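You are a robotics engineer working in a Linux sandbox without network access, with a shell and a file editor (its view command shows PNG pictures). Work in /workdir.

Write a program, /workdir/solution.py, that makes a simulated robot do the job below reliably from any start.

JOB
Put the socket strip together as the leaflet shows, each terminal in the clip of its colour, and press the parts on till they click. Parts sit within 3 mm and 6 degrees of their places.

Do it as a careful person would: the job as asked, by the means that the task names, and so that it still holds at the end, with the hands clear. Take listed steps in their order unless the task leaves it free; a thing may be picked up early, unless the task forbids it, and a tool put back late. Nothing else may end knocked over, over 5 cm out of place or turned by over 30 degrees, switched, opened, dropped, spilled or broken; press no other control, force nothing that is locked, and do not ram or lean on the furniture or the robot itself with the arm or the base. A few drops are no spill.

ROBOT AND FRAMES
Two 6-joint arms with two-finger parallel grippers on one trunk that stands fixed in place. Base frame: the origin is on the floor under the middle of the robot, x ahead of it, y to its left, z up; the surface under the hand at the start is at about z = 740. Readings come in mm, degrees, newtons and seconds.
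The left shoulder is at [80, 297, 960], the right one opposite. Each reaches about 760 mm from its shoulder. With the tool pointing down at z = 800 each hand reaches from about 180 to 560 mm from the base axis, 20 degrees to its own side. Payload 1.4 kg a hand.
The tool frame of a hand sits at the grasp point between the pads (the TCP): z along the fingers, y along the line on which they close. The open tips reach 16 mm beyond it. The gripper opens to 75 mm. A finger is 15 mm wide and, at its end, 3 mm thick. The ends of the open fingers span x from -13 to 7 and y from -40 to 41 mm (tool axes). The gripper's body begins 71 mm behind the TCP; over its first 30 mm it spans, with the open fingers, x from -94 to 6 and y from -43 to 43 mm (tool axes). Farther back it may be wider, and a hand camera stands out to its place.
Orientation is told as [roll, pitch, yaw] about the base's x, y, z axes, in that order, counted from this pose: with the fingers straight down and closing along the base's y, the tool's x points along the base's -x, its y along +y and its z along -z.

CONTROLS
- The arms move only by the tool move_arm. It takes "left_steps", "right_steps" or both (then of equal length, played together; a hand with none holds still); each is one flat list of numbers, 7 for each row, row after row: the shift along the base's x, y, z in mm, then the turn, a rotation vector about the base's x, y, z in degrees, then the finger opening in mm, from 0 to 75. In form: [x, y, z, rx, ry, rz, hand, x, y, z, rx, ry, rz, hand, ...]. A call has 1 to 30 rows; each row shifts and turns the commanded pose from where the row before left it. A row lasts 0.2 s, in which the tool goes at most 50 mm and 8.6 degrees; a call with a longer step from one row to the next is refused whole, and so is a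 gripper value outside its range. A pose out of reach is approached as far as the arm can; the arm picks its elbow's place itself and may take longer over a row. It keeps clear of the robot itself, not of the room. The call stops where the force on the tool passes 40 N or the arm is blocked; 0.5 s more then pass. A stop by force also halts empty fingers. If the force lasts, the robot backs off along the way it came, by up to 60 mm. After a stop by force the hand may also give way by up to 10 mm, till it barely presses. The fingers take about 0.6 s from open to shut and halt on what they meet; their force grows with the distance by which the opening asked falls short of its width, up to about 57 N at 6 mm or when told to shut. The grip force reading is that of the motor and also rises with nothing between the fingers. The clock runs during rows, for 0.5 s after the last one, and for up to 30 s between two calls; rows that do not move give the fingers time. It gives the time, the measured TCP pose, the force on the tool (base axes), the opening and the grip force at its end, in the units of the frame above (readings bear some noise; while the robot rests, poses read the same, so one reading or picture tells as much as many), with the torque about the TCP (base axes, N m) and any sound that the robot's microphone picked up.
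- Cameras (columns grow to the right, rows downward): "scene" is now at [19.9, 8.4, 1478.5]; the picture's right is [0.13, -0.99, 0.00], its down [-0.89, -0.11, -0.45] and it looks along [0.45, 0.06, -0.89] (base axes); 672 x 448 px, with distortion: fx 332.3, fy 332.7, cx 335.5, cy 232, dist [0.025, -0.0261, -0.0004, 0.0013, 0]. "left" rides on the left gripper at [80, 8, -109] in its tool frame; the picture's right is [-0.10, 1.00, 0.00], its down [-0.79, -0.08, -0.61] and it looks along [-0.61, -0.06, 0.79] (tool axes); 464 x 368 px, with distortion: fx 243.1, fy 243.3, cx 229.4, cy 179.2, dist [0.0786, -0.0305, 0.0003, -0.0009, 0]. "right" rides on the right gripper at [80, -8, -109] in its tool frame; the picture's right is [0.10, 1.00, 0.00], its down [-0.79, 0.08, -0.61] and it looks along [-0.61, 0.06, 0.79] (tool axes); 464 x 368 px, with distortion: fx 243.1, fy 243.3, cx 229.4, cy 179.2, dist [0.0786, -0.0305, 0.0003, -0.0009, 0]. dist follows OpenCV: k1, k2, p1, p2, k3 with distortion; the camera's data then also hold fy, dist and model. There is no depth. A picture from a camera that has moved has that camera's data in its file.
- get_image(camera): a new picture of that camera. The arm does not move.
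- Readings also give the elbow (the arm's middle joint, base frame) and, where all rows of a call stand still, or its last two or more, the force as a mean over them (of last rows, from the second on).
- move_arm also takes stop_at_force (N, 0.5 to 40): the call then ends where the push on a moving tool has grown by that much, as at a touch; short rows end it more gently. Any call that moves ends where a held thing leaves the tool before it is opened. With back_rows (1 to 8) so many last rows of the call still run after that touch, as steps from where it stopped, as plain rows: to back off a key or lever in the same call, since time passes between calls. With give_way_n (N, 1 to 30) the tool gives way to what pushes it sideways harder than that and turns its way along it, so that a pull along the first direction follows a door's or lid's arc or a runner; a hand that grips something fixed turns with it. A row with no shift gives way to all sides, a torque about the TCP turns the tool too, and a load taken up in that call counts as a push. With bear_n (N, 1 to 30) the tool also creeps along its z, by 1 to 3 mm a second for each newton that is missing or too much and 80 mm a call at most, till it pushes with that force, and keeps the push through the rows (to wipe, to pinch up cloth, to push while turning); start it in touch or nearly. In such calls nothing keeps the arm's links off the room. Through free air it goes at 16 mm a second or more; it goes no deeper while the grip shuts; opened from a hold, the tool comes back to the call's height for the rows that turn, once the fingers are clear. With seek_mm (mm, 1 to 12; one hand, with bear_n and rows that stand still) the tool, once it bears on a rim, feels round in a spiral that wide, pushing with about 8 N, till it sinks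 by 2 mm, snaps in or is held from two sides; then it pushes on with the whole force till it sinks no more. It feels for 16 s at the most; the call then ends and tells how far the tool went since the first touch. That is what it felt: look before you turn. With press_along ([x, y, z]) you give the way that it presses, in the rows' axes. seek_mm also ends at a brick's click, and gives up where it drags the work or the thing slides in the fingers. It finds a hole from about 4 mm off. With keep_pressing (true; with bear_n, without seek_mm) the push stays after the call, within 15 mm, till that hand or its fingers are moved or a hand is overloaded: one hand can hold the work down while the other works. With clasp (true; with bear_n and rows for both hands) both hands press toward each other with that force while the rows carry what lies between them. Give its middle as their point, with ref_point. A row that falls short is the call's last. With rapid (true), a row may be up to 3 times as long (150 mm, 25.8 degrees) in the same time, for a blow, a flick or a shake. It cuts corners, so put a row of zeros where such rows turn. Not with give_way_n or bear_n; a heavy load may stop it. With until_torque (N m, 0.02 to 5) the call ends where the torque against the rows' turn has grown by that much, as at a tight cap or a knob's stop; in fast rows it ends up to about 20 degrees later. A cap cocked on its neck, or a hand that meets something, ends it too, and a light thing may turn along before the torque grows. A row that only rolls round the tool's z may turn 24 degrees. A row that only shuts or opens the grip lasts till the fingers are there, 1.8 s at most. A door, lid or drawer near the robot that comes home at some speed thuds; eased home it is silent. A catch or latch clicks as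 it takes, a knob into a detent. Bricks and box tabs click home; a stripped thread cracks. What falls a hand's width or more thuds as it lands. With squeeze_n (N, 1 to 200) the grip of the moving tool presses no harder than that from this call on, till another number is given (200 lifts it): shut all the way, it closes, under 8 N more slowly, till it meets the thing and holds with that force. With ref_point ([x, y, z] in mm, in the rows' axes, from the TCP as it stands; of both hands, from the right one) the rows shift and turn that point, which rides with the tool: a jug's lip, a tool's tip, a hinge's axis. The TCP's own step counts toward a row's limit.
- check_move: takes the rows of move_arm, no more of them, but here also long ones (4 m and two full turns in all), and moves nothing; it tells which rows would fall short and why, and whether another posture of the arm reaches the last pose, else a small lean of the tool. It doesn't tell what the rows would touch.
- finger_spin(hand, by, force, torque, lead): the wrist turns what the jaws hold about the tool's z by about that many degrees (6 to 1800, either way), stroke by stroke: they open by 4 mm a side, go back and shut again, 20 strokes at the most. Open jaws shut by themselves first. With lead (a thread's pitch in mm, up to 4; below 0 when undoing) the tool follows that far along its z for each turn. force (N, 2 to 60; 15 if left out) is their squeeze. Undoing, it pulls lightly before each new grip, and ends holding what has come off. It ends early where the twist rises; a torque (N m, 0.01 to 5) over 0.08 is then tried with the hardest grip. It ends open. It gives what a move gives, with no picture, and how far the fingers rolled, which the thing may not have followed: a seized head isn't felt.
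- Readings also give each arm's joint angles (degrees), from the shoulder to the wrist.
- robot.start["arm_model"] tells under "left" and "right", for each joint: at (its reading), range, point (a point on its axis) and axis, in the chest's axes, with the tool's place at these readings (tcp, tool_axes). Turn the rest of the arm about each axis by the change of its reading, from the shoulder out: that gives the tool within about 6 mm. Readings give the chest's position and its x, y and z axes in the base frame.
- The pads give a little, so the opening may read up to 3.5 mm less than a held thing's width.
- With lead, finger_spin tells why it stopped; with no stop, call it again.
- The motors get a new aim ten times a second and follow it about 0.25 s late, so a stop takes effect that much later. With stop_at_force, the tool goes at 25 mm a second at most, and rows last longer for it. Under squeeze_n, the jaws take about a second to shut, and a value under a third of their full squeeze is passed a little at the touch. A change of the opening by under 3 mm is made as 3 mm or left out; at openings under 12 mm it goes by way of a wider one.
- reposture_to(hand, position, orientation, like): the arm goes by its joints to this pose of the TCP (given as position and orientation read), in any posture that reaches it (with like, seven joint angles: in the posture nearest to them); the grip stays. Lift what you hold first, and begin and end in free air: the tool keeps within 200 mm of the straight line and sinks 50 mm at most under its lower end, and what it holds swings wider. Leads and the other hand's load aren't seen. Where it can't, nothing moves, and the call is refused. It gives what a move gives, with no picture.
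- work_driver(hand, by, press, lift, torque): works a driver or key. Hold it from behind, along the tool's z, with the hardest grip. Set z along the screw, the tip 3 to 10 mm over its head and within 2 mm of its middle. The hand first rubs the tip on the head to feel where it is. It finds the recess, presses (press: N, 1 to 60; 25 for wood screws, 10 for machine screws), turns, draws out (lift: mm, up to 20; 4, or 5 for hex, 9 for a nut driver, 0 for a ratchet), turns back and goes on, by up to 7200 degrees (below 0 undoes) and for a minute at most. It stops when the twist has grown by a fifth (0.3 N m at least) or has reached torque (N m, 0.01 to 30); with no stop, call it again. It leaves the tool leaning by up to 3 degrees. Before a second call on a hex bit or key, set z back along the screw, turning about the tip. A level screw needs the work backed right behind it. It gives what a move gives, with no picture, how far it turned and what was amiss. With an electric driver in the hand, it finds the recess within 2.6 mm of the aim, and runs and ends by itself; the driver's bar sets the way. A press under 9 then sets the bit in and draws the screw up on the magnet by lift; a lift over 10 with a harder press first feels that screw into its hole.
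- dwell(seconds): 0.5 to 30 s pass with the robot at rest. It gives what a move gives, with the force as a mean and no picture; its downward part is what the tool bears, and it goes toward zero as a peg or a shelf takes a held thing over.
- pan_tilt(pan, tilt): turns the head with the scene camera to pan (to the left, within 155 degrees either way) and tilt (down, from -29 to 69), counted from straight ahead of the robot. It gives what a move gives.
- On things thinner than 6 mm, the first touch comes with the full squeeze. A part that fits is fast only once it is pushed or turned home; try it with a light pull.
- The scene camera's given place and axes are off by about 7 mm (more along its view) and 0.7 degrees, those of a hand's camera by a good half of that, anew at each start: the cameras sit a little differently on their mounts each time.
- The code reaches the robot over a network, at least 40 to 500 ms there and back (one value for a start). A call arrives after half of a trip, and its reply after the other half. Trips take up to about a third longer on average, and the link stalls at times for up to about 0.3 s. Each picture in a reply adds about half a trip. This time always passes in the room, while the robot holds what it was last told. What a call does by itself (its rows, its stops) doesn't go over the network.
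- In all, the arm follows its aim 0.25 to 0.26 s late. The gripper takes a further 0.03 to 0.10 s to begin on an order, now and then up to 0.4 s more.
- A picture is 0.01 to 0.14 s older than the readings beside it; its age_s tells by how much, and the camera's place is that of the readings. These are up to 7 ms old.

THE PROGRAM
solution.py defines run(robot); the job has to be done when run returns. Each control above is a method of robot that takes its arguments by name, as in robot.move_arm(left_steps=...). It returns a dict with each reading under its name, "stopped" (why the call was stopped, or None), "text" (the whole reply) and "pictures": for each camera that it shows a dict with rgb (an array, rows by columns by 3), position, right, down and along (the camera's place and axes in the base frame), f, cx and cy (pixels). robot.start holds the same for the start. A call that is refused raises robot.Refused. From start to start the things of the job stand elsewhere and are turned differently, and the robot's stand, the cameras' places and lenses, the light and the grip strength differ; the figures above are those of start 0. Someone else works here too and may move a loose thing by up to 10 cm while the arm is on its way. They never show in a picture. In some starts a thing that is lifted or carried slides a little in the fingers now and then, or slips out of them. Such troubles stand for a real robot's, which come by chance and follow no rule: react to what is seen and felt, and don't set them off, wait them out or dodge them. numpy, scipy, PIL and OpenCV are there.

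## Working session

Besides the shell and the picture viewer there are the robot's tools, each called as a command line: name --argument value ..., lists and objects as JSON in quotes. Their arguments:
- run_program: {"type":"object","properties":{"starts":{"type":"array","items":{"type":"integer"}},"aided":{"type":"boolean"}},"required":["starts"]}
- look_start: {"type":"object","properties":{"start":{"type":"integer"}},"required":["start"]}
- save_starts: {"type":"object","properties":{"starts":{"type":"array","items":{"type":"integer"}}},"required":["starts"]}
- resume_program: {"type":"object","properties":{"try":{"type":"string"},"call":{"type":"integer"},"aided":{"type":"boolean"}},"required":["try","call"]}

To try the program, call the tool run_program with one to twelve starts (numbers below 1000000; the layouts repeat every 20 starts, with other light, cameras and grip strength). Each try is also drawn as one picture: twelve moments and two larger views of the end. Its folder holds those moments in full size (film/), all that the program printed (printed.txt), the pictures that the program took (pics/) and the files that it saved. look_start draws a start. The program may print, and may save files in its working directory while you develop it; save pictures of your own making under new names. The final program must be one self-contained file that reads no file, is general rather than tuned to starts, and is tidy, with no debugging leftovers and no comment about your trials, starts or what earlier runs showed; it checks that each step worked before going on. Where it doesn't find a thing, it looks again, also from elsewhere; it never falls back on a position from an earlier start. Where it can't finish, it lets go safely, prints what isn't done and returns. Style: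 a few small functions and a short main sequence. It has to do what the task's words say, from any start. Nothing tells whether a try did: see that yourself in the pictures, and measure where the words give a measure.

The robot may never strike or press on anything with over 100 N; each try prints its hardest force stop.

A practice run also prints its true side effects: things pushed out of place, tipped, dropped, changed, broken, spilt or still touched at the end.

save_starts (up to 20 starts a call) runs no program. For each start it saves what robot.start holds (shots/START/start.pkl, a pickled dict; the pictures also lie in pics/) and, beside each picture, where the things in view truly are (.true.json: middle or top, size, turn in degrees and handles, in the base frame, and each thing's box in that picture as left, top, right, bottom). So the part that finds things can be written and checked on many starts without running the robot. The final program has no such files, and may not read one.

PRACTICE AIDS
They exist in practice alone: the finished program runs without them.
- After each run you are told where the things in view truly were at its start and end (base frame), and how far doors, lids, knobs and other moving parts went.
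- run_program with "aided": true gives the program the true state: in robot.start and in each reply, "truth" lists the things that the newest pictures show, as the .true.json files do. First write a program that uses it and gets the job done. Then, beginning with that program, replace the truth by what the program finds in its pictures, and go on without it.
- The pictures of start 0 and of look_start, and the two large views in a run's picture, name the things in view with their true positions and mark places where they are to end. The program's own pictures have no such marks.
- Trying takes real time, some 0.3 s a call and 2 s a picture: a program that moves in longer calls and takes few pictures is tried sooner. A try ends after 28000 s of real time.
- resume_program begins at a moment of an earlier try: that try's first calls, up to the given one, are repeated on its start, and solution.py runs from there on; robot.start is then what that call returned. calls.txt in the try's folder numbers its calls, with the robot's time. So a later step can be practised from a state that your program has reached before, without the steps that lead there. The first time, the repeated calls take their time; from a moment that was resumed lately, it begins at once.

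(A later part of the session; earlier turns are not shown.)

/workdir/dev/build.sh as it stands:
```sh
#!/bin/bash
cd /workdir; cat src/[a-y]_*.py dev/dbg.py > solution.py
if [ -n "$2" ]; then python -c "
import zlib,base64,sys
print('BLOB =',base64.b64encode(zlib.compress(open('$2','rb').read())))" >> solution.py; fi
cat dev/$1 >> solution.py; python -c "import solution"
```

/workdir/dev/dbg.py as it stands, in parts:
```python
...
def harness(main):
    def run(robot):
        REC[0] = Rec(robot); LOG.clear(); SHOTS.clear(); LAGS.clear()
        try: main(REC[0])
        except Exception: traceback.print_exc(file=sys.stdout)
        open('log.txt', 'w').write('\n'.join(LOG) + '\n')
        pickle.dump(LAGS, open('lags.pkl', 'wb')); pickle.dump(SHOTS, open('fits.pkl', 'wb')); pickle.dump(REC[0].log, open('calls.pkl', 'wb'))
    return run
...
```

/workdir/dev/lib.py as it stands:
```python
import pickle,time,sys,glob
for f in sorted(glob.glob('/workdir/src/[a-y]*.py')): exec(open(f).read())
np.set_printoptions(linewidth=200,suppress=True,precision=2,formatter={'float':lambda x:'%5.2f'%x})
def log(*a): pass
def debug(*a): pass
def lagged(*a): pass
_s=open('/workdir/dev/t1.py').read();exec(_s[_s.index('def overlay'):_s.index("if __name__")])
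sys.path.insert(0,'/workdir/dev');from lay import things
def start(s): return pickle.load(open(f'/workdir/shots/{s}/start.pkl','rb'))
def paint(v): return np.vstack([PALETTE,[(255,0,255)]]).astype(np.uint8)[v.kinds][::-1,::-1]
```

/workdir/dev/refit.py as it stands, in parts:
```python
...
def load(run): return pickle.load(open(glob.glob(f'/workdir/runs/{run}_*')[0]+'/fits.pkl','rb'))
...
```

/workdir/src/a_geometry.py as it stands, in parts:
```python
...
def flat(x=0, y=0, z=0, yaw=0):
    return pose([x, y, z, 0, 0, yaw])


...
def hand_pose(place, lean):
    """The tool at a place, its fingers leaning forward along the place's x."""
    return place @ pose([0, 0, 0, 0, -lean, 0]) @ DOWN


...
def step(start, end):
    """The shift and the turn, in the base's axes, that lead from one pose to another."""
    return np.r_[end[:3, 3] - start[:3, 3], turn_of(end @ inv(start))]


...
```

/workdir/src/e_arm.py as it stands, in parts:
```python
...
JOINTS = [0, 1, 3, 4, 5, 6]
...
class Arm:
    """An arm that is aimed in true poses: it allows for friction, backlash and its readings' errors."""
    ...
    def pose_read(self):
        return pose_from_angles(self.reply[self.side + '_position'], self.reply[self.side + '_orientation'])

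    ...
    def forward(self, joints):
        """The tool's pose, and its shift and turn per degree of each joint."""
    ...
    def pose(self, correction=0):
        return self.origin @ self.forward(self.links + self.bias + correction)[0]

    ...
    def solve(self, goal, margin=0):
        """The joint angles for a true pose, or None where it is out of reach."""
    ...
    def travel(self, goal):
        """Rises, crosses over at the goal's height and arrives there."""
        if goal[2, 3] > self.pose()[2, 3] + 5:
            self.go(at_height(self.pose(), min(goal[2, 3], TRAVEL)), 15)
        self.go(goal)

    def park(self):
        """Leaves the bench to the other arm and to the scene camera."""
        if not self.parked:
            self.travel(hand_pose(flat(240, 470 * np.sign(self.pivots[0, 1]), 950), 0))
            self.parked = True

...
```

```bash
cd /workdir && python dev/ld.py 018_start14 0 900 | cut -c1-130
```

```text
[4] === fit brown terminal left 3.00 [  0. -15. -75.] [  0. -15. -96.]
27 (0, 0)     near [ -0.2  -0.6   0.6] est [  0.1  -0.3   1.0   0.2] F 5.6 T[ -0.1   0.4   1.0] yaw 0 tilt 0 | 9 0.76 0.75
32 HOME                                est [  0.2  -0.1  -0.2   0.2]       T[ -0.1   0.4   0.0] yaw 0 tilt 0 | 10 0.81 0.75
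[36] === fit green terminal left 3.00 [  0. -15. -75.] [  0.   -15.   -93.06]
55 (0, 0)     near [  1.1   0.1   0.9] est [ -0.7  -0.6   4.1   0.3] F 5.9 T[ -2.0  -0.1   5.0] yaw 0 tilt 1 | 19 0.88 0.50
61 (0, 0)     near [ -0.0  -0.7   2.3] est [  0.5  -0.1   0.6  -0.2] F 4.6 T[  0.0   0.0   1.0] yaw 0 tilt 1 | 21 0.89 0.58
66 HOME                                est [  0.6   0.2  -0.7  -0.2]       T[  0.0   0.0   0.0] yaw 0 tilt 1 | 22 0.88 0.75
[70] === fit blue terminal left 3.00 [  0. -15. -90.] [ -0.   -15.   -93.04]
87 (0, 0)     near [  1.1   0.0   1.2] est [  0.0  -0.2   1.5  -0.1] F 5.4 T[  0.1  -0.4   1.0] yaw 0 tilt 0 | 30 0.84 0.75
92 HOME                                est [ -0.2  -0.0   0.4  -0.1]       T[  0.1  -0.4   0.0] yaw 0 tilt 0 | 31 0.85 0.75
[96] === fit grommet left 3.00 [ -0. -15.  -0.] [ -0.   -15.    -3.01]
115 (0, 0)     near [  1.5   1.8   0.2] est [ -0.7   0.5  23.4   0.1] F 6.9 T[  0.3   2.1  22.0] yaw 0 tilt 0 | 40 0.90 0.90
121 (0, 0)     near [  0.1   0.7  -0.4] est [ -0.1   1.3  22.1   0.0] F 6.2 T[  0.3   1.1  22.0] yaw 0 tilt 0 | 42 0.90 0.87
127 (0, 0)     near [  0.1  -0.7   0.0] est [  0.2   0.1  22.1   0.2] F 5.4 T[  0.3   1.1  21.0] yaw 0 tilt 0 | 44 0.92 0.87
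133 (1, 0)     near [ -0.3   0.6   0.3] est [ -0.3  -1.5  22.1   0.1] F 6.3 T[ -0.5  -1.9  22.0] yaw 0 tilt 0 | 46 0.91 0.87
139 (-1, 0)    near [  0.2   0.7  -0.2] est [  0.9   1.6  23.4   0.2] F 7.7 T[  0.3   1.1  23.0] yaw 0 tilt 0 | 48 0.92 0.90
145 (0, 0.8)   near [  0.5  -0.5  -0.1] est [  0.4  -0.7  20.8   0.2] F 6.6 T[  0.5  -2.9  22.0] yaw 0 tilt 0 | 50 0.90 0.83
151 (0, -0.8)  near [ -0.2   0.4   0.5] est [ -1.1  -1.6  18.4   0.3] F 4.2 T[ -0.6  -0.9  17.0] yaw 0 tilt 0 | 52 0.91 0.90
156 HOME                                est [ -0.1   0.0  -0.1   0.1]       T[  0.4  -0.9   0.0] yaw 0 tilt 0 | 53 0.93 0.77
[160] === fit grommet left 3.00 [ -0. -15.  -0.] [  0.   -15.    -2.26]
175 (0, 0)     near [  1.9   1.1   1.1] est [ -0.3   1.4  22.8  -0.2] F 4.1 T[ -0.5   2.9  22.0] yaw 1 tilt 1 | 60 0.88 0.89
181 (0, 0)     near [ -0.7  -0.2  -0.6] est [  1.7   2.3  23.8   0.2] F 3.6 T[  1.5   2.0  24.0] yaw 1 tilt 0 | 62 0.90 0.89
187 (0, 0)     near [  1.0  -1.9   3.5] est [  1.4   0.7  23.4   0.1] F 4.4 T[  1.6   1.0  23.0] yaw 1 tilt 1 | 64 0.84 0.89
193 (1, 0)     near [  1.6  -0.2   2.1] est [  1.0   0.1  23.2   0.0] F 5.1 T[  1.6   1.0  23.0] yaw 1 tilt 1 | 66 0.84 0.89
199 (-1, 0)    near [ -1.3   0.2  -0.5] est [  1.3   2.4  22.2   0.1] F 3.9 T[  1.5   2.0  23.0] yaw 1 tilt 1 | 68 0.85 0.86
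205 (0, 0.8)   near [  0.1  -1.1   0.6] est [  1.1   0.4  22.2   0.1] F 3.6 T[  1.6  -0.0  23.0] yaw 1 tilt 1 | 70 0.82 0.82
211 (0, -0.8)  near [  0.1  -0.3   0.5] est [  0.8   1.0  19.0   0.0] F 0.9 T[ -0.4   0.9  20.0] yaw 1 tilt 1 | 72 0.83 0.78
216 HOME                                est [  0.7   1.1  -1.0  -0.0]       T[  0.4   0.1   0.0] yaw 0 tilt 0 | 73 0.88 0.69
[220] === fit carrier left 3.00 [  0. -15. -90.] [  0.   -15.   -91.28]
239 (0, 0)     near [  1.7   1.2   0.8] est [ -0.1   0.3   1.4  -0.0] F 2.1 T[ -0.1   1.0   1.0] yaw 0 tilt 0 | 82 0.71 0.60
245 HOME                                est [ -1.8   0.1   1.2   0.1]       T[  0.0   0.0   0.0] yaw 0 tilt 0 | 83 0.82 0.58
[249] === fit socket right 4.53 [  0. -20.   0.] [  0.   -20.    87.83]
274 (0, 0)     near [  0.3  -0.6   0.3] est [ -1.9   2.2  16.2  -0.1] F 4.2 T[ -1.1   1.1  15.0] yaw 0 tilt 1 | 94 0.82 0.90
280 (0, 0)     near [  1.2   0.1  -2.1] est [ -1.5   0.2   9.0  -0.2] F 1.2 T[ -0.0  -0.8   9.0] yaw 0 tilt 1 | 96 0.83 0.93
286 HOME                                est [ -1.2   0.1   0.4  -0.1]       T[ -0.1   0.2   0.0] yaw 0 tilt 0 | 97 0.87 0.90
[290] === fit socket right 3.00 [  0. -15.   0.] [  0.   -15.    86.66]
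307 (0, 0)     near [  0.3   0.5  -0.4] est [  0.2  -0.6  11.3  -0.0] F 1.8 T[  1.1  -0.1  12.0] yaw 0 tilt 0 | 105 0.80 0.94
312 HOME                                est [ -0.3  -0.3  -0.4   0.1]       T[  0.1  -0.2   0.0] yaw 0 tilt 0 | 106 0.86 0.94
[316] === fit switch right 3.00 [  0. -15.  90.] [ -0.   -15.    86.88]
331 (0, 0)     near [  0.4  -2.0  -1.2] est [ -0.6   0.2  13.4   0.0] F 1.9 T[  1.0   0.1  14.0] yaw 0 tilt 1 | 113 0.91 0.85
339 HOME                                est [ -1.1   0.1   0.3   0.1]       T[  0.0   0.0   1.0] yaw 0 tilt 1 | 114 0.87 0.73
345 (0, 0)     near [  0.8   0.2  -0.7] est [ -2.1   1.6  15.7   0.1] F 1.6 T[ -1.1   1.9  16.0] yaw 0 tilt 1 | 116 0.90 0.82
351 (0, 0)     near [  0.4   1.3   3.0] est [ -0.8   0.6  13.7  -0.0] F 1.2 T[ -0.1   1.0  14.0] yaw 0 tilt 1 | 118 0.91 0.87
359 HOME                                est [ -0.2  -0.2   0.4  -0.0]       T[  0.0   0.0   1.0] yaw 0 tilt 0 | 119 0.85 0.66
365 (1, 0)     near [ -0.4   0.4  -2.0] est [ -0.8   1.6  16.1  -0.2] F 2.1 T[ -0.1   2.0  17.0] yaw 0 tilt 0 | 121 0.91 0.82
371 (-1, 0)    near [  0.1   1.1   3.8] est [ -1.4   0.6  13.9   0.0] F 1.8 T[ -1.1   0.9  15.0] yaw 0 tilt 1 | 123 0.90 0.85
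379 HOME                                est [ -0.8   0.0   0.4  -0.1]       T[ -1.0  -0.1   1.0] yaw 0 tilt 0 | 124 0.87 0.66
385 (0, 0.8)   near [  0.2  -0.0   0.8] est [  0.2   1.9  15.2  -0.2] F 3.9 T[  0.9   2.0  16.0] yaw 0 tilt 1 | 126 0.90 0.83
391 (0, -0.8)  near [  0.5  -0.6  -0.8] est [ -1.1   0.9  14.2  -0.1] F 1.3 T[ -1.1   0.9  15.0] yaw 0 tilt 0 | 128 0.91 0.83
397 (0, 0)     near [  0.0   0.8   0.8] est [  0.0   0.2  15.8  -0.2] F 2.0 T[ -1.0  -0.1  15.0] yaw 0 tilt 1 | 130 0.90 0.75
403 (2, 0)     near [  0.1  -0.0   1.0] est [  1.2   0.4  13.4   0.1] F 2.4 T[ -0.1   1.0  12.0] yaw 1 tilt 0 | 132 0.89 0.57
411 HOME                                est [  1.2   0.3   2.3   0.1]       T[  0.0   0.0   1.0] yaw 1 tilt 1 | 133 0.83 0.74
417 (-2, 0)    near [  0.3   0.3   0.5] est [ -2.1   0.1  16.7  -0.2] F 4.9 T[ -3.0  -0.2  16.0] yaw 0 tilt 1 | 135 0.92 0.73
423 (1, 1)     near [  0.3   0.6  -0.9] est [  0.7   2.3  15.9  -0.0] F 4.1 T[  0.9   2.0  16.0] yaw 0 tilt 1 | 137 0.89 0.80
429 (-1, -1)   near [ -0.6   1.1   0.7] est [ -0.6   0.1  13.3  -0.3] F 2.3 T[  0.0   0.0  13.0] yaw 0 tilt 1 | 139 0.91 0.85
437 HOME                                est [ -0.3   0.1   1.3  -0.5]       T[  0.0   0.0   1.0] yaw 0 tilt 1 | 140 0.88 0.76
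[448] === fit switch right 3.00 [  0. -15.  90.] [  0. -15.  90.]
467 (0, 0)     near [  2.0  -0.0   2.2] est [  1.7  -0.1  15.2  -0.2] F 4.2 T[  3.0   0.2  15.0] yaw 0 tilt 1 | 148 0.91 0.80
473 (0, 0)     near [ -0.7   0.9  -0.9] est [ -1.2   1.3  15.8  -0.2] F 0.5 T[ -1.1   1.9  16.0] yaw 0 tilt 1 | 150 0.89 0.81
479 (0, 0)     near [  0.7   0.7   4.0] est [ -0.6   0.5  14.4  -0.3] F 3.2 T[ -0.1   1.0  15.0] yaw 0 tilt 1 | 152 0.90 0.83
485 (1, 0)     near [  0.2  -0.1  -0.0] est [  0.8   1.0  15.9   0.1] F 4.1 T[ -0.1   1.0  15.0] yaw 0 tilt 1 | 154 0.90 0.73
491 (-1, 0)    near [  0.8   0.9   1.9] est [ -0.8   0.7  17.0  -0.2] F 4.9 T[ -2.0   0.9  16.0] yaw 0 tilt 0 | 156 0.88 0.67
497 (0, 0.8)   near [ -1.7  -1.6  -1.7] est [  0.3   2.1  15.9   0.0] F 5.3 T[ -0.2   3.0  16.0] yaw 0 tilt 1 | 158 0.89 0.78
503 (0, -0.8)  near [ -0.2   1.0   0.5] est [ -0.4   0.3  12.8   0.0] F 1.8 T[ -1.1   0.9  13.0] yaw 0 tilt 1 | 160 0.87 0.79
511 HOME                                est [  0.6  -0.2   2.4   0.0]       T[  0.0   0.0   2.0] yaw 0 tilt 1 | 161 0.89 0.67
517 (0, 0)     near [ -0.0   0.6  -0.4] est [  0.2   1.4  15.6  -0.2] F 3.7 T[  0.9   2.0  16.0] yaw 0 tilt 1 | 163 0.89 0.78
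523 (2, 0)     near [ -0.6   1.7   0.2] est [  2.1   0.4  15.6  -0.1] F 5.7 T[  1.9   1.1  15.0] yaw 0 tilt 1 | 165 0.92 0.80
529 (-2, 0)    near [ -0.7  -0.9  -1.1] est [ -3.7   2.2  16.2  -0.1] F 3.4 T[ -3.2   2.8  16.0] yaw 0 tilt 1 | 167 0.89 0.73
535 (1, 1)     near [  0.9  -0.9   0.5] est [  1.4   0.6  15.1  -0.1] F 3.2 T[  0.9   1.1  15.0] yaw 0 tilt 1 | 169 0.94 0.78
541 (-1, -1)   near [  0.0   0.5   0.7] est [ -1.3  -0.2  16.8  -0.0] F 5.2 T[ -2.0  -0.1  16.0] yaw 0 tilt 1 | 171 0.91 0.71
[552] === fit switch right 3.00 [  0. -15.  90.] [  0. -15.  90.]
571 (0, 0)     near [ -0.2  -0.6  -0.2] est [ -1.2   1.4  14.7   0.2] F 1.5 T[ -0.1   2.0  15.0] yaw 0 tilt 1 | 179 0.87 0.81
577 (0, 0)     near [  0.3   1.1   2.2] est [  0.2   1.0  14.2  -0.2] F 2.7 T[  0.9   1.1  15.0] yaw 0 tilt 0 | 181 0.90 0.81
583 (0, 0)     near [ -1.2   0.3  -0.3] est [ -0.3   1.0  15.6  -0.2] F 3.5 T[ -1.1   0.9  15.0] yaw 0 tilt 0 | 183 0.90 0.77
589 (1, 0)     near [  1.3   0.4   1.1] est [  0.3   1.0  15.8  -0.1] F 3.5 T[ -1.1   0.9  15.0] yaw 0 tilt 0 | 185 0.91 0.78
595 (-1, 0)    near [ -0.1   1.1   1.2] est [ -2.0   0.2  16.9  -0.1] F 4.4 T[ -3.0   0.8  16.0] yaw 0 tilt 1 | 187 0.92 0.68
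601 (0, 0.8)   near [  0.3   0.0   0.4] est [ -0.2   1.0  15.1  -0.0] F 2.5 T[ -0.1   2.0  15.0] yaw 0 tilt 1 | 189 0.90 0.78
607 (0, -0.8)  near [ -0.0   0.6   0.1] est [  0.8   0.5  13.8  -0.3] F 1.3 T[  0.0   0.0  13.0] yaw 0 tilt 1 | 191 0.89 0.69
612 HOME                                est [  1.2   0.1   1.1  -0.4]       T[  0.0   0.0   0.0] yaw 0 tilt 0 | 192 0.88 0.65
[616] === fit rocker right 3.01 [  0. -15.  90.] [  0.   -15.    86.45]
635 (0, 0)     near [ -0.2   0.7  -0.8] est [ -1.2   1.6   4.0   0.3] F 1.7 T[  1.9   1.5   6.0] yaw 0 tilt 1 | 201 0.85 0.84
643 HOME                                est [ -2.5   0.1  -2.4   0.1]       T[ -0.0   0.6   0.0] yaw -1 tilt 1 | 202 0.84 0.22
[647] === fit rocker right 3.00 [  0. -15.  90.] [ -0.   -15.    86.24]
666 (0, 0)     near [ -1.6  -1.5  -1.0] est [ -0.0  -0.3   7.2  -0.1] F 4.6 T[  1.0   0.7   4.0] yaw -4 tilt 6 | 211 0.83 0.67
672 (0, 0)     near [ -1.1   0.6   0.0] est [  0.1   1.0   6.3  -0.2] F 5.6 T[  1.9   1.7   5.0] yaw -5 tilt 6 | 213 0.82 0.78
678 (0, 0)     near [  1.0  -0.0   0.1] est [ -0.7   1.3   6.1  -0.1] F 5.9 T[  1.9   1.7   5.0] yaw -4 tilt 6 | 215 0.82 0.83
684 (1, 0)     near [ -0.4   1.1   1.3] est [  0.4   1.6   5.9  -0.1] F 5.3 T[  2.9   1.8   5.0] yaw -4 tilt 6 | 217 0.83 0.87
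690 (-1, 0)    near [  0.7   1.3   0.8] est [ -3.0   1.4  12.4  -0.3] F 6.3 T[ -1.1   2.6  11.0] yaw -5 tilt 5 | 219 0.84 0.75
696 (0, 0.8)   near [  0.7  -1.3   0.8] est [  0.0   2.2   5.8  -0.1] F 5.0 T[  1.9   2.7   5.0] yaw -4 tilt 5 | 221 0.82 0.83
702 (0, -0.8)  near [ -1.0   0.0  -0.7] est [ -0.6   0.3   5.3  -0.2] F 3.9 T[  1.0  -0.3   4.0] yaw -4 tilt 5 | 223 0.84 0.78
708 (0, 0)     near [  0.3   0.4  -0.1] est [ -0.5   1.7   6.4  -0.1] F 5.1 T[  0.9   1.7   5.0] yaw -4 tilt 5 | 225 0.83 0.78
714 (2, 0)     near [ -1.1  -1.8  -2.9] est [  0.5   1.6   6.3  -0.3] F 5.4 T[  1.9   1.7   5.0] yaw -4 tilt 5 | 227 0.83 0.74
720 (-2, 0)    near [ -0.5  -0.2   0.8] est [ -2.8   0.9  12.9  -0.0] F 6.6 T[ -1.0   0.6  11.0] yaw -4 tilt 5 | 229 0.85 0.67
726 (1, 1)     near [ -0.4  -0.6  -1.7] est [  1.8   1.7   6.2  -0.2] F 5.1 T[  3.9   1.8   5.0] yaw -4 tilt 5 | 231 0.83 0.78
732 (-1, -1)   near [  0.9   0.7   1.1] est [ -2.1   0.9  12.4  -0.1] F 6.7 T[ -0.0   0.6  11.0] yaw -4 tilt 5 | 233 0.82 0.79
[743] === fit rocker right 3.00 [  0. -15.  90.] [  0. -15.  90.]
762 (0, 0)     near [ -2.1  -0.2  -0.3] est [ -2.6   2.6   4.9  -0.1] F 2.5 T[ -0.1   2.6   7.0] yaw 1 tilt 1 | 241 0.80 0.42
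768 (0, 0)     near [  1.4   2.4   2.1] est [ -0.4   2.5   4.0  -0.1] F 3.4 T[  1.9   2.7   6.0] yaw 1 tilt 1 | 243 0.76 0.65
776 HOME                                est [ -0.4   2.6   4.0  -0.4]       T[  1.9   2.7   6.0] yaw 0 tilt 1 | 244 0.76 0.75
782 (0, 0)     near [  1.7   2.0   2.4] est [ -0.6   1.6   3.8  -0.0] F 3.7 T[  0.9   1.7   6.0] yaw 1 tilt 1 | 246 0.82 0.73
790 HOME                                est [-46.6  41.9  59.3  -0.5]       T[-17.5  42.0  56.0] yaw 0 tilt 12 | 247 0.72 0.71
[805] === fit rocker right 3.00 [ -0. -15. 105.] [  0. -15.  90.]
[810] === fit rocker right 3.00 [ -0. -15. 105.] [  0. -15.  90.]
[815] === fit rocker right 3.00 [ -0. -15. 105.] [  0. -15.  90.]
[820] === fit rocker right 3.00 [ -0. -15. 105.] [  0. -15.  90.]
```

```bash
cd /workdir && cat > dev/x6.py <<'E'
def run(robot):
    arm = Arm(robot, 'right')
    arm.travel(hand_pose(flat(345, -5, 860, 90), 15))
    def mv(rows, rest=2):
        rows = [list(r) + [0] * (6 - len(r)) for r in rows] + [[0] * 6] * rest
        robot.move_arm(right_steps=[float(v) for r in rows for v in r + [75]])
    for i in range(6):
        mv([(0, 0, 4)] * 5); mv([(0, 0, -4)] * 5)
    for i in range(24): mv([(0, 0, -0.5)])
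    for i in range(4): mv([], 3)
    mv([(0, 0, 4)] * 8)
    for i in range(24): mv([(0, 0, 0.5)])
    mv([(0, 0, -4)] * 5)
    for i in range(16): mv([(0, 0, -2)])
run = harness(run)
E
dev/build.sh x6.py
```

```text
(no output)
```

run_program --starts '[5]' --aided true

```text
start 5: the program ran to its end; ended at 135 s after 83 calls; force stops 0; side effects: none; picture: runs/019_start5/film.png
truly, at the start (base frame, mm): socket housing middle [431.0, -7.0, 759.0], turned -76.0 degrees; cable grommet middle [417.0, 375.0, 756.0], turned -89.0 degrees; cable grommet middle [419.0, 285.0, 756.0], turned -89.0 degrees; brown terminal middle [350.0, 259.0, 752.0], turned -89.0 degrees; green terminal middle [346.0, 399.0, 752.0], turned -89.0 degrees; blue terminal middle [348.0, 329.0, 752.0], turned -89.0 degrees; carrier frame middle [523.0, 333.0, 751.0], turned -89.0 degrees; socket module middle [394.0, -215.0, 759.0], turned -76.0 degrees; socket module middle [433.0, -371.0, 759.0], turned -76.0 degrees; switch module middle [413.0, -293.0, 757.0], turned -76.0 degrees; switch rocker middle [326.0, -274.0, 750.0], turned -76.0 degrees; switch rocker middle [345.0, -351.0, 750.0], turned -76.0 degrees; cover frame middle [505.0, -270.0, 750.0], turned -76.0 degrees; green module tray middle [432.0, -288.0, 746.0], turned -76.0 degrees; green terminal tray middle [448.0, 331.0, 746.0], turned -89.0 degrees; socket leaflet middle [724.0, 83.0, 873.0], turned -90.0 degrees
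truly, at the end (base frame, mm): socket housing middle [431.0, -7.0, 759.0], turned -76.0 degrees; cable grommet middle [417.0, 375.0, 756.0], turned -89.0 degrees; cable grommet middle [419.0, 285.0, 756.0], turned -89.0 degrees; brown terminal middle [350.0, 259.0, 752.0], turned -89.0 degrees; green terminal middle [346.0, 399.0, 752.0], turned -89.0 degrees; blue terminal middle [348.0, 329.0, 752.0], turned -89.0 degrees; carrier frame middle [523.0, 333.0, 751.0], turned -89.0 degrees; socket module middle [394.0, -215.0, 759.0], turned -76.0 degrees; switch module middle [413.0, -293.0, 757.0], turned -76.0 degrees; switch rocker middle [326.0, -274.0, 750.0], turned -76.0 degrees; cover frame middle [505.0, -270.0, 750.0], turned -76.0 degrees; green module tray middle [432.0, -288.0, 746.0], turned -76.0 degrees; green terminal tray middle [448.0, 331.0, 746.0], turned -89.0 degrees; socket leaflet middle [724.0, 83.0, 873.0], turned -90.0 degrees
```

```bash
cd /workdir && cat > dev/j2.py <<'E'
# j2.py run start side from to : joint level lag + cartesian lag
import sys;a=sys.argv[1:];exec(open('/workdir/dev/lib.py').read())
C=pickle.load(open(glob.glob(f'/workdir/runs/{a[0]}*')[0]+'/calls.pkl','rb'))
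class R: start=start(a[1])
side=a[2];arm=Arm(R,side);cmd=arm.tool.copy()
def ik(T,q):
    for _ in range(5):
        F,S=arm.forward(q);q=q+np.linalg.solve(S,step(F,T))
    return q
prev=None
for n,name,kw,o in C:
    if name!='move_arm' or side+'_steps' not in kw: continue
    for row in np.reshape(kw[side+'_steps'],(-1,7)):
        cmd[:3,3]+=row[:3];cmd[:3,:3]=pose([0,0,0,*row[3:6]])[:3,:3]@cmd[:3,:3]
    arm.reply=o;q=np.array(o[side+'_joint angles'])[JOINTS];m=ik(arm.pose_read(),q);c=ik(cmd,m)
    if prev is not None and int(a[3])<=n<=int(a[4]): print(n,'z%.1f'%cmd[2,3],'dq',(m-prev[1])[1:4],'lag',(c-m)[1:4],'q',q[1:4],o[side+'_position'])
    prev=c,m
E
python dev/j2.py 019 5 right 0 100
```

```text
2 z874.8 dq [-0.03 -3.19  3.23] lag [ 1.06 -1.53  0.15] q [30.00 89.50 49.90] [343.1, -8.8, 875.2]
3 z854.8 dq [ 0.10  1.29 -2.71] lag [ 2.29 -0.17 -1.13] q [30.10 90.80 47.20] [346.0, -5.6, 869.4]
4 z874.8 dq [-0.12 -1.07  2.44] lag [ 1.08 -1.76  0.41] q [30.10 89.70 49.70] [342.2, -8.0, 874.4]
5 z854.8 dq [ 0.11  0.60 -2.10] lag [ 2.30  0.30 -1.47] q [30.20 90.30 47.50] [345.4, -3.4, 871.5]
6 z874.8 dq [-0.09 -0.68  2.46] lag [ 1.06 -1.67  0.05] q [30.10 89.60 50.00] [341.1, -8.4, 874.6]
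7 z854.8 dq [ 0.18  0.81 -2.68] lag [ 2.21  0.17 -1.26] q [30.20 90.50 47.30] [345.4, -3.3, 870.4]
8 z874.8 dq [-0.11 -1.23  2.61] lag [ 0.99 -1.25  0.12] q [30.10 89.20 49.90] [342.8, -6.6, 876.0]
9 z854.8 dq [ 0.16  1.00 -2.42] lag [ 2.17  0.41 -1.45] q [30.20 90.40 47.40] [345.7, -3.0, 871.1]
10 z874.8 dq [-0.12 -0.98  2.43] lag [ 0.96 -1.27  0.11] q [30.10 89.30 49.90] [342.4, -6.5, 875.7]
11 z854.8 dq [ 0.03  1.32 -2.55] lag [ 2.26  0.07 -1.33] q [30.20 90.50 47.40] [344.5, -3.6, 870.2]
12 z874.8 dq [-0.09 -0.63  2.34] lag [ 1.02 -1.95  0.32] q [30.10 89.90 49.70] [340.4, -8.4, 873.1]
13 z854.8 dq [ 0.11  0.83 -2.54] lag [ 2.25 -0.12 -1.13] q [30.20 90.70 47.20] [344.5, -3.9, 869.3]
14 z854.3 dq [-0.02  0.07 -0.06] lag [ 2.30 -0.14 -1.17] q [30.20 90.70 47.20] [344.4, -4.0, 869.1]
15 z853.8 dq [-0.02  0.06 -0.04] lag [ 2.36 -0.14 -1.23] q [30.20 90.80 47.20] [344.3, -4.1, 869.0]
16 z853.3 dq [ 0.06 -0.06  0.07] lag [ 2.33 -0.02 -1.40] q [30.20 90.80 47.20] [344.2, -4.1, 868.8]
17 z852.8 dq [ 0.07 -0.07  0.07] lag [ 2.30  0.11 -1.56] q [30.20 90.80 47.20] [344.2, -4.1, 868.6]
18 z852.3 dq [-0.00  0.05 -0.05] lag [ 2.34  0.12 -1.61] q [30.30 90.80 47.20] [344.1, -4.1, 868.4]
19 z851.8 dq [-0.02  0.06 -0.04] lag [ 2.40  0.12 -1.67] q [30.30 90.80 47.20] [344.0, -4.2, 868.3]
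20 z851.3 dq [-0.02  0.07 -0.06] lag [ 2.45  0.11 -1.71] q [30.30 90.80 47.20] [343.9, -4.3, 868.1]
21 z850.8 dq [-0.03  0.08 -0.19] lag [ 2.52  0.09 -1.62] q [30.30 90.90 47.00] [344.3, -4.1, 868.0]
22 z850.3 dq [ 0.07 -0.04 -0.11] lag [ 2.48  0.19 -1.61] q [30.30 90.90 46.80] [344.8, -3.8, 867.7]
23 z849.8 dq [ 0.07 -0.10  0.10] lag [ 2.45  0.34 -1.80] q [30.30 90.90 46.80] [344.8, -3.8, 867.6]
24 z849.3 dq [-0.00  0.00 -0.00] lag [ 2.49  0.40 -1.90] q [30.30 90.90 46.80] [344.7, -3.7, 867.6]
25 z848.8 dq [-0.02  0.06 -0.04] lag [ 2.55  0.40 -1.96] q [30.30 91.00 46.80] [344.6, -3.8, 867.5]
26 z848.3 dq [ 0.01  0.03 -0.04] lag [ 2.58  0.43 -2.02] q [30.40 91.00 46.80] [344.6, -3.8, 867.3]
27 z847.8 dq [-0.02  0.06 -0.04] lag [ 2.64  0.43 -2.08] q [30.40 91.00 46.80] [344.5, -3.9, 867.2]
28 z847.3 dq [ 0.02  0.05 -0.00] lag [ 2.65  0.44 -2.18] q [30.40 91.00 46.80] [344.5, -4.3, 866.8]
29 z846.8 dq [ 0.06 -0.07  0.09] lag [ 2.63  0.57 -2.36] q [30.40 91.00 46.80] [344.5, -4.4, 866.7]
30 z846.3 dq [-0.05  0.11 -0.35] lag [ 2.72  0.51 -2.10] q [30.40 91.00 46.50] [345.2, -3.8, 866.6]
31 z845.8 dq [-0.00  0.05 -0.04] lag [ 2.76  0.52 -2.17] q [30.40 91.10 46.50] [345.5, -4.2, 866.4]
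32 z845.3 dq [ 0.06 -0.04  0.06] lag [ 2.74  0.62 -2.32] q [30.40 91.10 46.50] [345.4, -4.2, 866.2]
33 z844.8 dq [-0.01  0.04 -0.03] lag [ 2.79  0.64 -2.39] q [30.50 91.10 46.50] [345.4, -4.3, 866.1]
34 z844.3 dq [-0.00  0.03 -0.08] lag [ 2.83  0.67 -2.40] q [30.50 91.10 46.40] [345.5, -4.1, 866.0]
35 z843.8 dq [ 0.07 -0.08  0.01] lag [ 2.81  0.80 -2.51] q [30.50 91.10 46.30] [345.6, -3.8, 865.9]
36 z843.3 dq [ 0.01  0.30 -0.38] lag [ 2.84  0.56 -2.23] q [30.50 91.40 46.10] [345.7, -4.0, 864.6]
37 z842.8 dq [ 0.04 -0.03 -0.08] lag [ 2.84  0.65 -2.24] q [30.50 91.40 45.90] [345.8, -3.5, 864.5]
38 z842.8 dq [-0.02  0.07 -0.06] lag [ 2.86  0.57 -2.18] q [30.50 91.40 45.90] [345.7, -3.6, 864.3]
39 z842.8 dq [-0.02  0.07 -0.06] lag [ 2.87  0.50 -2.13] q [30.50 91.40 45.90] [345.6, -3.7, 864.1]
40 z842.8 dq [ 0.02 -0.01  0.06] lag [ 2.85  0.51 -2.19] q [30.60 91.50 45.90] [345.5, -3.9, 864.0]
41 z842.8 dq [ 0.05 -0.04  0.06] lag [ 2.80  0.55 -2.25] q [30.60 91.50 45.90] [345.4, -4.0, 863.8]
42 z874.8 dq [-0.17 -3.03  5.32] lag [ 0.71 -0.49 -1.24] q [30.40 88.40 51.30] [342.0, -8.5, 877.2]
43 z875.3 dq [ 0.02 -0.08  0.06] lag [ 0.66 -0.48 -1.19] q [30.40 88.40 51.30] [342.1, -8.4, 877.4]
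44 z875.8 dq [-0.05  0.03 -0.05] lag [ 0.68 -0.59 -1.04] q [30.40 88.30 51.30] [342.3, -8.4, 877.6]
45 z876.3 dq [-0.05 -0.23  0.27] lag [ 0.69 -0.42 -1.20] q [30.40 88.10 51.60] [342.0, -7.9, 878.9]
46 z876.8 dq [ 0.00 -0.08  0.23] lag [ 0.66 -0.41 -1.33] q [30.40 88.10 51.80] [341.8, -8.4, 879.2]
47 z877.3 dq [-0.03 -0.00  0.02] lag [ 0.66 -0.48 -1.25] q [30.40 88.00 51.80] [341.5, -8.2, 879.4]
48 z877.8 dq [ 0.08 -0.19  0.13] lag [ 0.55 -0.36 -1.28] q [30.30 88.00 51.80] [341.8, -7.9, 879.7]
49 z878.3 dq [-0.07  0.07 -0.07] lag [ 0.59 -0.50 -1.11] q [30.30 88.00 51.80] [341.7, -7.8, 879.9]
50 z878.8 dq [ 0.00 -0.03  0.09] lag [ 0.56 -0.54 -1.10] q [30.30 88.00 51.90] [341.8, -8.2, 880.0]
51 z879.3 dq [-0.02 -0.01  0.05] lag [ 0.55 -0.60 -1.05] q [30.30 87.90 52.00] [341.6, -8.1, 880.2]
52 z879.8 dq [ 0.01 -0.09  0.07] lag [ 0.51 -0.58 -1.02] q [30.30 87.80 52.00] [341.6, -7.9, 880.5]
53 z880.3 dq [-0.01 -0.03  0.05] lag [ 0.49 -0.62 -0.96] q [30.30 87.80 52.10] [341.8, -8.1, 880.7]
54 z880.8 dq [-0.02 -0.32  0.33] lag [ 0.49 -0.38 -1.19] q [30.30 87.50 52.40] [341.7, -7.6, 882.2]
55 z881.3 dq [-0.06  0.05  0.01] lag [ 0.52 -0.50 -1.10] q [30.30 87.40 52.50] [341.9, -8.1, 882.4]
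56 z881.8 dq [ 0.04 -0.10  0.06] lag [ 0.46 -0.48 -1.06] q [30.20 87.40 52.50] [342.0, -7.9, 882.6]
57 z882.3 dq [-0.09  0.04  0.20] lag [ 0.52 -0.59 -1.16] q [30.20 87.30 52.80] [341.6, -8.8, 883.0]
58 z882.8 dq [ 0.02 -0.09  0.08] lag [ 0.48 -0.58 -1.14] q [30.20 87.30 52.80] [341.8, -8.8, 883.3]
59 z883.3 dq [-0.04  0.02  0.02] lag [ 0.50 -0.67 -1.06] q [30.20 87.30 52.90] [341.7, -8.9, 883.5]
60 z883.8 dq [ 0.00 -0.05  0.04] lag [ 0.47 -0.69 -1.00] q [30.20 87.20 52.90] [341.4, -8.5, 883.7]
61 z884.3 dq [ 0.06 -0.23  0.33] lag [ 0.38 -0.54 -1.22] q [30.20 87.10 53.20] [341.1, -8.5, 884.3]
62 z884.8 dq [-0.10  0.10 -0.15] lag [ 0.45 -0.72 -0.97] q [30.20 87.10 53.20] [341.2, -8.3, 884.5]
63 z885.3 dq [ 0.02 -0.09  0.08] lag [ 0.41 -0.70 -0.94] q [30.20 87.00 53.20] [341.3, -8.2, 884.8]
64 z885.8 dq [ 0.04 -0.10  0.07] lag [ 0.35 -0.67 -0.91] q [30.10 87.00 53.20] [341.6, -8.2, 885.0]
65 z886.3 dq [-0.01 -0.02  0.03] lag [ 0.34 -0.73 -0.83] q [30.10 87.00 53.20] [341.7, -8.3, 885.2]
66 z886.8 dq [-0.04 -0.01  0.20] lag [ 0.35 -0.79 -0.93] q [30.10 86.90 53.40] [341.4, -9.0, 885.5]
67 z866.8 dq [ 0.09  1.50 -2.79] lag [ 1.42  0.60 -2.19] q [30.20 88.40 50.70] [343.5, -5.8, 878.7]
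68 z864.8 dq [ 0.03  0.08 -0.24] lag [ 1.53  0.79 -2.36] q [30.20 88.60 50.30] [343.9, -5.4, 878.2]
69 z862.8 dq [ 0.06  0.45 -0.52] lag [ 1.60  0.60 -2.23] q [30.20 89.10 49.80] [343.3, -5.3, 875.9]
70 z860.8 dq [-0.09  0.20 -0.39] lag [ 1.83  0.66 -2.24] q [30.20 89.20 49.50] [343.9, -4.9, 875.7]
71 z858.8 dq [-0.00  0.41 -0.40] lag [ 1.97  0.51 -2.23] q [30.20 89.60 49.10] [343.6, -5.3, 874.0]
72 z856.8 dq [ 0.02  0.15 -0.38] lag [ 2.10  0.61 -2.25] q [30.20 89.70 48.70] [344.4, -5.0, 873.3]
73 z854.8 dq [ 0.08 -0.02 -0.20] lag [ 2.16  0.88 -2.45] q [30.20 89.80 48.50] [345.1, -4.5, 872.9]
74 z852.8 dq [-0.04  0.39 -0.63] lag [ 2.36  0.73 -2.21] q [30.30 90.10 47.90] [345.3, -3.9, 871.6]
75 z850.8 dq [-0.02  0.26 -0.37] lag [ 2.53  0.72 -2.23] q [30.30 90.30 47.60] [345.6, -3.9, 870.7]
76 z848.8 dq [ 0.11  0.23 -0.35] lag [ 2.57  0.72 -2.27] q [30.30 90.60 47.10] [345.4, -3.7, 869.0]
77 z846.8 dq [ 0.01  0.07 -0.29] lag [ 2.72  0.88 -2.37] q [30.30 90.70 46.90] [346.1, -3.2, 868.7]
78 z844.8 dq [ 0.04  0.28 -0.38] lag [ 2.84  0.84 -2.38] q [30.40 91.00 46.40] [345.8, -2.9, 867.3]
79 z842.8 dq [ 0.09  0.24 -0.34] lag [ 2.91  0.82 -2.43] q [30.50 91.20 46.10] [346.1, -3.3, 865.7]
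80 z840.8 dq [ 0.08  0.31 -0.39] lag [ 3.00  0.74 -2.43] q [30.60 91.50 45.80] [345.9, -3.4, 863.9]
81 z838.8 dq [ 0.11  0.26 -0.36] lag [ 3.05  0.70 -2.45] q [30.70 91.70 45.40] [346.0, -3.6, 862.1]
82 z836.8 dq [ 0.11  0.29 -0.40] lag [ 3.12  0.62 -2.44] q [30.80 92.10 45.00] [345.9, -3.7, 860.2]
83 z834.8 dq [ 0.22  0.38 -0.59] lag [ 3.07  0.46 -2.23] q [31.00 92.40 44.40] [346.0, -3.8, 857.2]
```

```bash
cd /workdir; python - <<'E'
import pickle,numpy as np
C=pickle.load(open('runs/019_start5/calls.pkl','rb'))
print(C[0][3]['text']); print(np.reshape(C[0][2]['right_steps'],(-1,7)).round(1)); print(C[20][3]['text'])
for n,name,kw,o in C[::2]: print(n,o['right_position'],o['right_orientation'],o['right_wrist_force'],o['right_wrist_torque'])
E
```

```text
time: 3.7
left_position: [301.2, 147.2, 962.0]
left_orientation: [0.2, -0.7, -0.6]
left_wrist_force: [-0.6, -0.2, 0.9]
left_wrist_torque: [0.02, 0.0, 0.02]
left_gripper_width: 75.2
left_finger_force: 0.1
left_joint angles: [28.5, 11.0, 0.0, 96.5, 72.0, 90.5, 28.0]
left_elbow: [122.0, 266.1, 1218.9]
right_position: [340.8, -12.9, 861.6]
right_orientation: [0.5, -14.0, 85.2]
right_wrist_force: [-3.6, -4.0, -0.1]
right_wrist_torque: [-0.06, 0.04, -0.05]
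right_gripper_width: 75.2
right_finger_force: 0.1
right_joint angles: [45.7, 30.1, 0.0, 92.6, 46.8, 80.8, -38.7]
right_elbow: [165.9, -191.0, 1188.1]
right hand out of reach, approached as far as the arm can: row 14 (row 14: the arm would meet the other arm; short by 8.0 mm and 4.0 degrees)
right joints allow a turn about the tool's z of: [160.0, 0.0]
chest position: [0.0, -0.1, 960.0]
chest axes: [[1.0, 0.0, 0.0], [0.0, 1.0, 0.0], [0.0, 0.0, 1.0]]
head pan, tilt: [4.6, 62.1]
[[ 4.2  2.5 -3.9 -0.6 -0.3  1.  75. ]
 [ 3.2 10.8 -7.9  0.  -1.1  6.9 75. ]
 [ 3.2 10.7 -7.9  0.2 -1.1  6.9 75. ]
 [ 3.2 10.7 -7.8  0.3 -1.1  6.9 75. ]
 [ 3.3 10.5 -7.9  0.4 -1.1  6.9 75. ]
 [ 0.4 13.8 -7.9  1.7 -0.1  7.  75. ]
 [ 3.3 10.7 -7.8  0.8 -1.   6.9 75. ]
 [ 3.1 10.6 -7.9  0.8 -0.9  6.9 75. ]
 [ 3.1 10.6 -7.9  0.9 -0.8  6.9 75. ]
 [ 3.1 10.6 -7.9  1.  -0.7  6.9 75. ]
 [ 3.1 10.6 -7.9  1.1 -0.6  6.9 75. ]
 [ 3.1 10.6 -7.9  1.2 -0.4  6.9 75. ]
 [ 3.1 10.6 -7.9  1.2 -0.3  6.9 75. ]
 [ 3.1 10.5 -7.9  1.2 -0.2  6.9 75. ]
 [ 0.   0.   0.   0.   0.   0.  75. ]
 [ 0.   0.   0.   0.   0.   0.  75. ]]
time: 42.4
left_position: [301.2, 147.2, 961.9]
left_orientation: [0.2, -0.6, -0.6]
left_wrist_force: [0.2, 0.2, 0.0]
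left_mean force: [0.01, 0.16, -0.16]
left_wrist_torque: [0.02, 0.03, 0.02]
left_gripper_width: 75.2
left_finger_force: 0.0
left_joint angles: [28.5, 11.0, 0.0, 96.5, 72.0, 90.5, 28.0]
left_elbow: [122.0, 266.1, 1218.9]
right_position: [344.3, -4.1, 868.0]
right_orientation: [-0.5, -15.1, 86.9]
right_wrist_force: [-0.4, -0.1, 1.5]
right_mean force: [-0.32, -0.23, 1.34]
right_wrist_torque: [-0.06, 0.04, -0.03]
right_gripper_width: 75.2
right_finger_force: 0.1
right_joint angles: [46.2, 30.3, 0.0, 90.9, 47.0, 80.6, -39.7]
right_elbow: [166.2, -188.8, 1187.9]
right joints allow a turn about the tool's z of: [160.0, 0.0]
chest position: [0.0, -0.1, 960.0]
chest axes: [[1.0, 0.0, 0.0], [0.0, 1.0, 0.0], [0.0, 0.0, 1.0]]
head pan, tilt: [4.6, 62.1]
1 [340.8, -12.9, 861.6] [0.5, -14.0, 85.2] [-3.6, -4.0, -0.1] [-0.06, 0.04, -0.05]
3 [346.0, -5.6, 869.4] [-0.5, -15.1, 86.6] [1.0, 0.2, 2.0] [-0.07, 0.0, -0.05]
5 [345.4, -3.4, 871.5] [-0.6, -15.2, 86.9] [0.4, -0.3, 1.9] [-0.07, 0.0, -0.03]
7 [345.4, -3.3, 870.4] [-0.6, -15.2, 86.9] [0.2, -1.6, 2.1] [-0.11, 0.02, -0.04]
9 [345.7, -3.0, 871.1] [-0.6, -15.2, 86.9] [0.5, 0.3, 1.9] [-0.06, 0.01, -0.08]
11 [344.5, -3.6, 870.2] [-0.5, -15.1, 86.9] [-0.4, -0.1, 2.1] [-0.08, 0.05, -0.05]
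13 [344.5, -3.9, 869.3] [-0.5, -15.1, 86.9] [0.3, 0.4, 2.3] [-0.07, 0.02, -0.01]
15 [344.3, -4.1, 869.0] [-0.5, -15.1, 86.9] [0.2, -0.6, 2.2] [-0.06, 0.03, -0.05]
17 [344.2, -4.1, 868.6] [-0.4, -15.0, 86.9] [0.1, -0.2, 1.6] [-0.07, 0.03, -0.03]
19 [344.0, -4.2, 868.3] [-0.4, -15.0, 86.9] [0.1, -0.2, 1.2] [-0.04, 0.03, -0.04]
21 [344.3, -4.1, 868.0] [-0.5, -15.1, 86.9] [-0.4, -0.1, 1.5] [-0.06, 0.04, -0.03]
23 [344.8, -3.8, 867.6] [-0.5, -15.1, 86.9] [-0.7, -0.1, 1.8] [-0.07, 0.04, -0.03]
25 [344.6, -3.8, 867.5] [-0.5, -15.1, 86.9] [0.9, 0.2, 1.9] [-0.08, 0.01, -0.02]
27 [344.5, -3.9, 867.2] [-0.5, -15.1, 86.9] [-0.9, -0.6, 1.1] [-0.08, 0.01, -0.02]
29 [344.5, -4.4, 866.7] [-0.4, -15.0, 86.9] [0.0, -1.7, 1.9] [-0.08, 0.07, -0.04]
31 [345.5, -4.2, 866.4] [-0.6, -15.2, 86.9] [-0.8, -0.7, 1.3] [-0.04, 0.04, -0.05]
33 [345.4, -4.3, 866.1] [-0.5, -15.2, 86.9] [-0.1, -0.9, 1.0] [-0.06, 0.02, -0.03]
35 [345.6, -3.8, 865.9] [-0.6, -15.2, 87.0] [1.0, 0.9, 1.6] [-0.01, 0.06, -0.04]
37 [345.8, -3.5, 864.5] [-0.7, -15.3, 87.0] [0.8, 0.3, 1.7] [-0.08, 0.03, -0.05]
39 [345.6, -3.7, 864.1] [-0.7, -15.3, 87.0] [-0.9, 0.7, 1.1] [-0.05, -0.01, -0.02]
41 [345.4, -4.0, 863.8] [-0.6, -15.2, 87.0] [0.2, -0.5, 1.4] [-0.11, -0.01, -0.03]
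43 [342.1, -8.4, 877.4] [0.8, -13.6, 86.7] [-2.3, -0.9, -3.0] [0.0, -0.06, -0.04]
45 [342.0, -7.9, 878.9] [0.8, -13.7, 86.7] [-1.6, -1.6, -2.2] [0.02, -0.05, -0.06]
47 [341.5, -8.2, 879.4] [0.9, -13.6, 86.7] [-1.9, -0.6, -2.6] [0.03, -0.07, -0.02]
49 [341.7, -7.8, 879.9] [0.8, -13.6, 86.8] [0.2, 0.9, -1.0] [0.01, -0.06, 0.02]
51 [341.6, -8.1, 880.2] [0.9, -13.6, 86.8] [-1.5, -0.4, -1.6] [0.01, -0.09, -0.04]
53 [341.8, -8.1, 880.7] [0.9, -13.6, 86.8] [-0.6, -0.2, -3.0] [0.0, -0.05, -0.04]
55 [341.9, -8.1, 882.4] [0.9, -13.6, 86.7] [-1.3, -0.3, -2.2] [-0.05, -0.04, 0.0]
57 [341.6, -8.8, 883.0] [1.0, -13.5, 86.7] [-1.7, -0.6, -2.6] [0.0, -0.06, -0.05]
59 [341.7, -8.9, 883.5] [1.0, -13.5, 86.7] [-0.6, -0.3, -2.6] [-0.01, -0.03, -0.03]
61 [341.1, -8.5, 884.3] [1.1, -13.4, 86.8] [-0.2, -1.3, -2.5] [0.0, -0.05, -0.01]
63 [341.3, -8.2, 884.8] [1.0, -13.5, 86.8] [-0.9, -0.3, -2.8] [0.02, -0.04, -0.06]
65 [341.7, -8.3, 885.2] [1.0, -13.5, 86.7] [-1.7, -0.9, -3.1] [-0.02, -0.05, -0.03]
67 [343.5, -5.8, 878.7] [0.3, -14.3, 86.9] [2.0, 2.1, 1.3] [-0.05, -0.01, -0.05]
69 [343.3, -5.3, 875.9] [0.2, -14.4, 87.0] [2.0, 3.1, 1.8] [-0.06, 0.08, 0.0]
71 [343.6, -5.3, 874.0] [0.0, -14.6, 87.0] [1.0, 1.5, 2.7] [-0.04, 0.02, -0.06]
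73 [345.1, -4.5, 872.9] [-0.2, -14.9, 87.0] [-0.2, 1.0, 2.2] [-0.07, 0.06, -0.09]
75 [345.6, -3.9, 870.7] [-0.5, -15.2, 87.1] [1.5, -0.5, 2.4] [-0.08, 0.03, -0.05]
77 [346.1, -3.2, 868.7] [-0.6, -15.4, 87.1] [-1.4, -0.6, 2.3] [-0.05, 0.05, -0.07]
79 [346.1, -3.3, 865.7] [-0.7, -15.4, 87.1] [0.2, 0.1, 2.1] [-0.01, 0.02, -0.05]
81 [346.0, -3.6, 862.1] [-0.7, -15.4, 87.1] [-0.5, 0.2, 2.6] [-0.05, 0.03, -0.03]
83 [346.0, -3.8, 857.2] [-0.7, -15.4, 87.1] [-1.1, 0.2, 1.4] [-0.08, 0.03, -0.04]
```

```bash
cd /workdir && cat > dev/x6.py <<'E'
def run(robot):
    Arm(robot, 'left').park()
    arm = Arm(robot, 'right')
    arm.travel(hand_pose(flat(345, -5, 900, 90), 15))
    def mv(rows, rest=2):
        rows = [list(r) + [0] * (6 - len(r)) for r in rows] + [[0] * 6] * rest
        robot.move_arm(right_steps=[float(v) for r in rows for v in r + [75]])
    for i in range(6):
        mv([(0, 0, 4)] * 5); mv([(0, 0, -4)] * 5)
    for i in range(20): mv([(0, 0, -0.5)])
    mv([(0, 0, -0.5)] * 20)
    for i in range(10): mv([(0, 0, -1)])
    for i in range(10): mv([(0, 0, -1)], 0)
    for i in range(5): mv([(0, 0, -2)])
    for i in range(8): mv([], 3)
    for i in range(4):
        mv([(0, 0, 4)] * 5); mv([(0, 0, -4)] * 5)
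    for i in range(4):
        mv([(0, 0, 1)] * 20); mv([(0, 0, -1)] * 20)
    for i in range(4):
        mv([(0, 0, 20)]); mv([(0, 0, -20)])
run = harness(run)
E
dev/build.sh x6.py
```

```text
(no output)
```

run_program --starts '[5]'

```text
start 5: the program ran to its end; ended at 185 s after 92 calls; force stops 0; side effects: none; picture: runs/020_start5/film.png
truly, at the start (base frame, mm): socket housing middle [431.0, -7.0, 759.0], turned -76.0 degrees; cable grommet middle [417.0, 375.0, 756.0], turned -89.0 degrees; cable grommet middle [419.0, 285.0, 756.0], turned -89.0 degrees; brown terminal middle [350.0, 259.0, 752.0], turned -89.0 degrees; green terminal middle [346.0, 399.0, 752.0], turned -89.0 degrees; blue terminal middle [348.0, 329.0, 752.0], turned -89.0 degrees; carrier frame middle [523.0, 333.0, 751.0], turned -89.0 degrees; socket module middle [394.0, -215.0, 759.0], turned -76.0 degrees; socket module middle [433.0, -371.0, 759.0], turned -76.0 degrees; switch module middle [413.0, -293.0, 757.0], turned -76.0 degrees; switch rocker middle [326.0, -274.0, 750.0], turned -76.0 degrees; switch rocker middle [345.0, -351.0, 750.0], turned -76.0 degrees; cover frame middle [505.0, -270.0, 750.0], turned -76.0 degrees; green module tray middle [432.0, -288.0, 746.0], turned -76.0 degrees; green terminal tray middle [448.0, 331.0, 746.0], turned -89.0 degrees; socket leaflet middle [724.0, 83.0, 873.0], turned -90.0 degrees
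truly, at the end (base frame, mm): socket housing middle [431.0, -7.0, 759.0], turned -76.0 degrees; cable grommet middle [417.0, 375.0, 756.0], turned -89.0 degrees; cable grommet middle [419.0, 285.0, 756.0], turned -89.0 degrees; brown terminal middle [350.0, 259.0, 752.0], turned -89.0 degrees; green terminal middle [346.0, 399.0, 752.0], turned -89.0 degrees; blue terminal middle [348.0, 329.0, 752.0], turned -89.0 degrees; carrier frame middle [523.0, 333.0, 751.0], turned -89.0 degrees; socket module middle [394.0, -215.0, 759.0], turned -76.0 degrees; switch module middle [413.0, -293.0, 757.0], turned -76.0 degrees; switch rocker middle [326.0, -274.0, 750.0], turned -76.0 degrees; cover frame middle [505.0, -270.0, 750.0], turned -76.0 degrees; green module tray middle [432.0, -288.0, 746.0], turned -76.0 degrees; green terminal tray middle [448.0, 331.0, 746.0], turned -89.0 degrees; socket leaflet middle [724.0, 83.0, 873.0], turned -90.0 degrees
```

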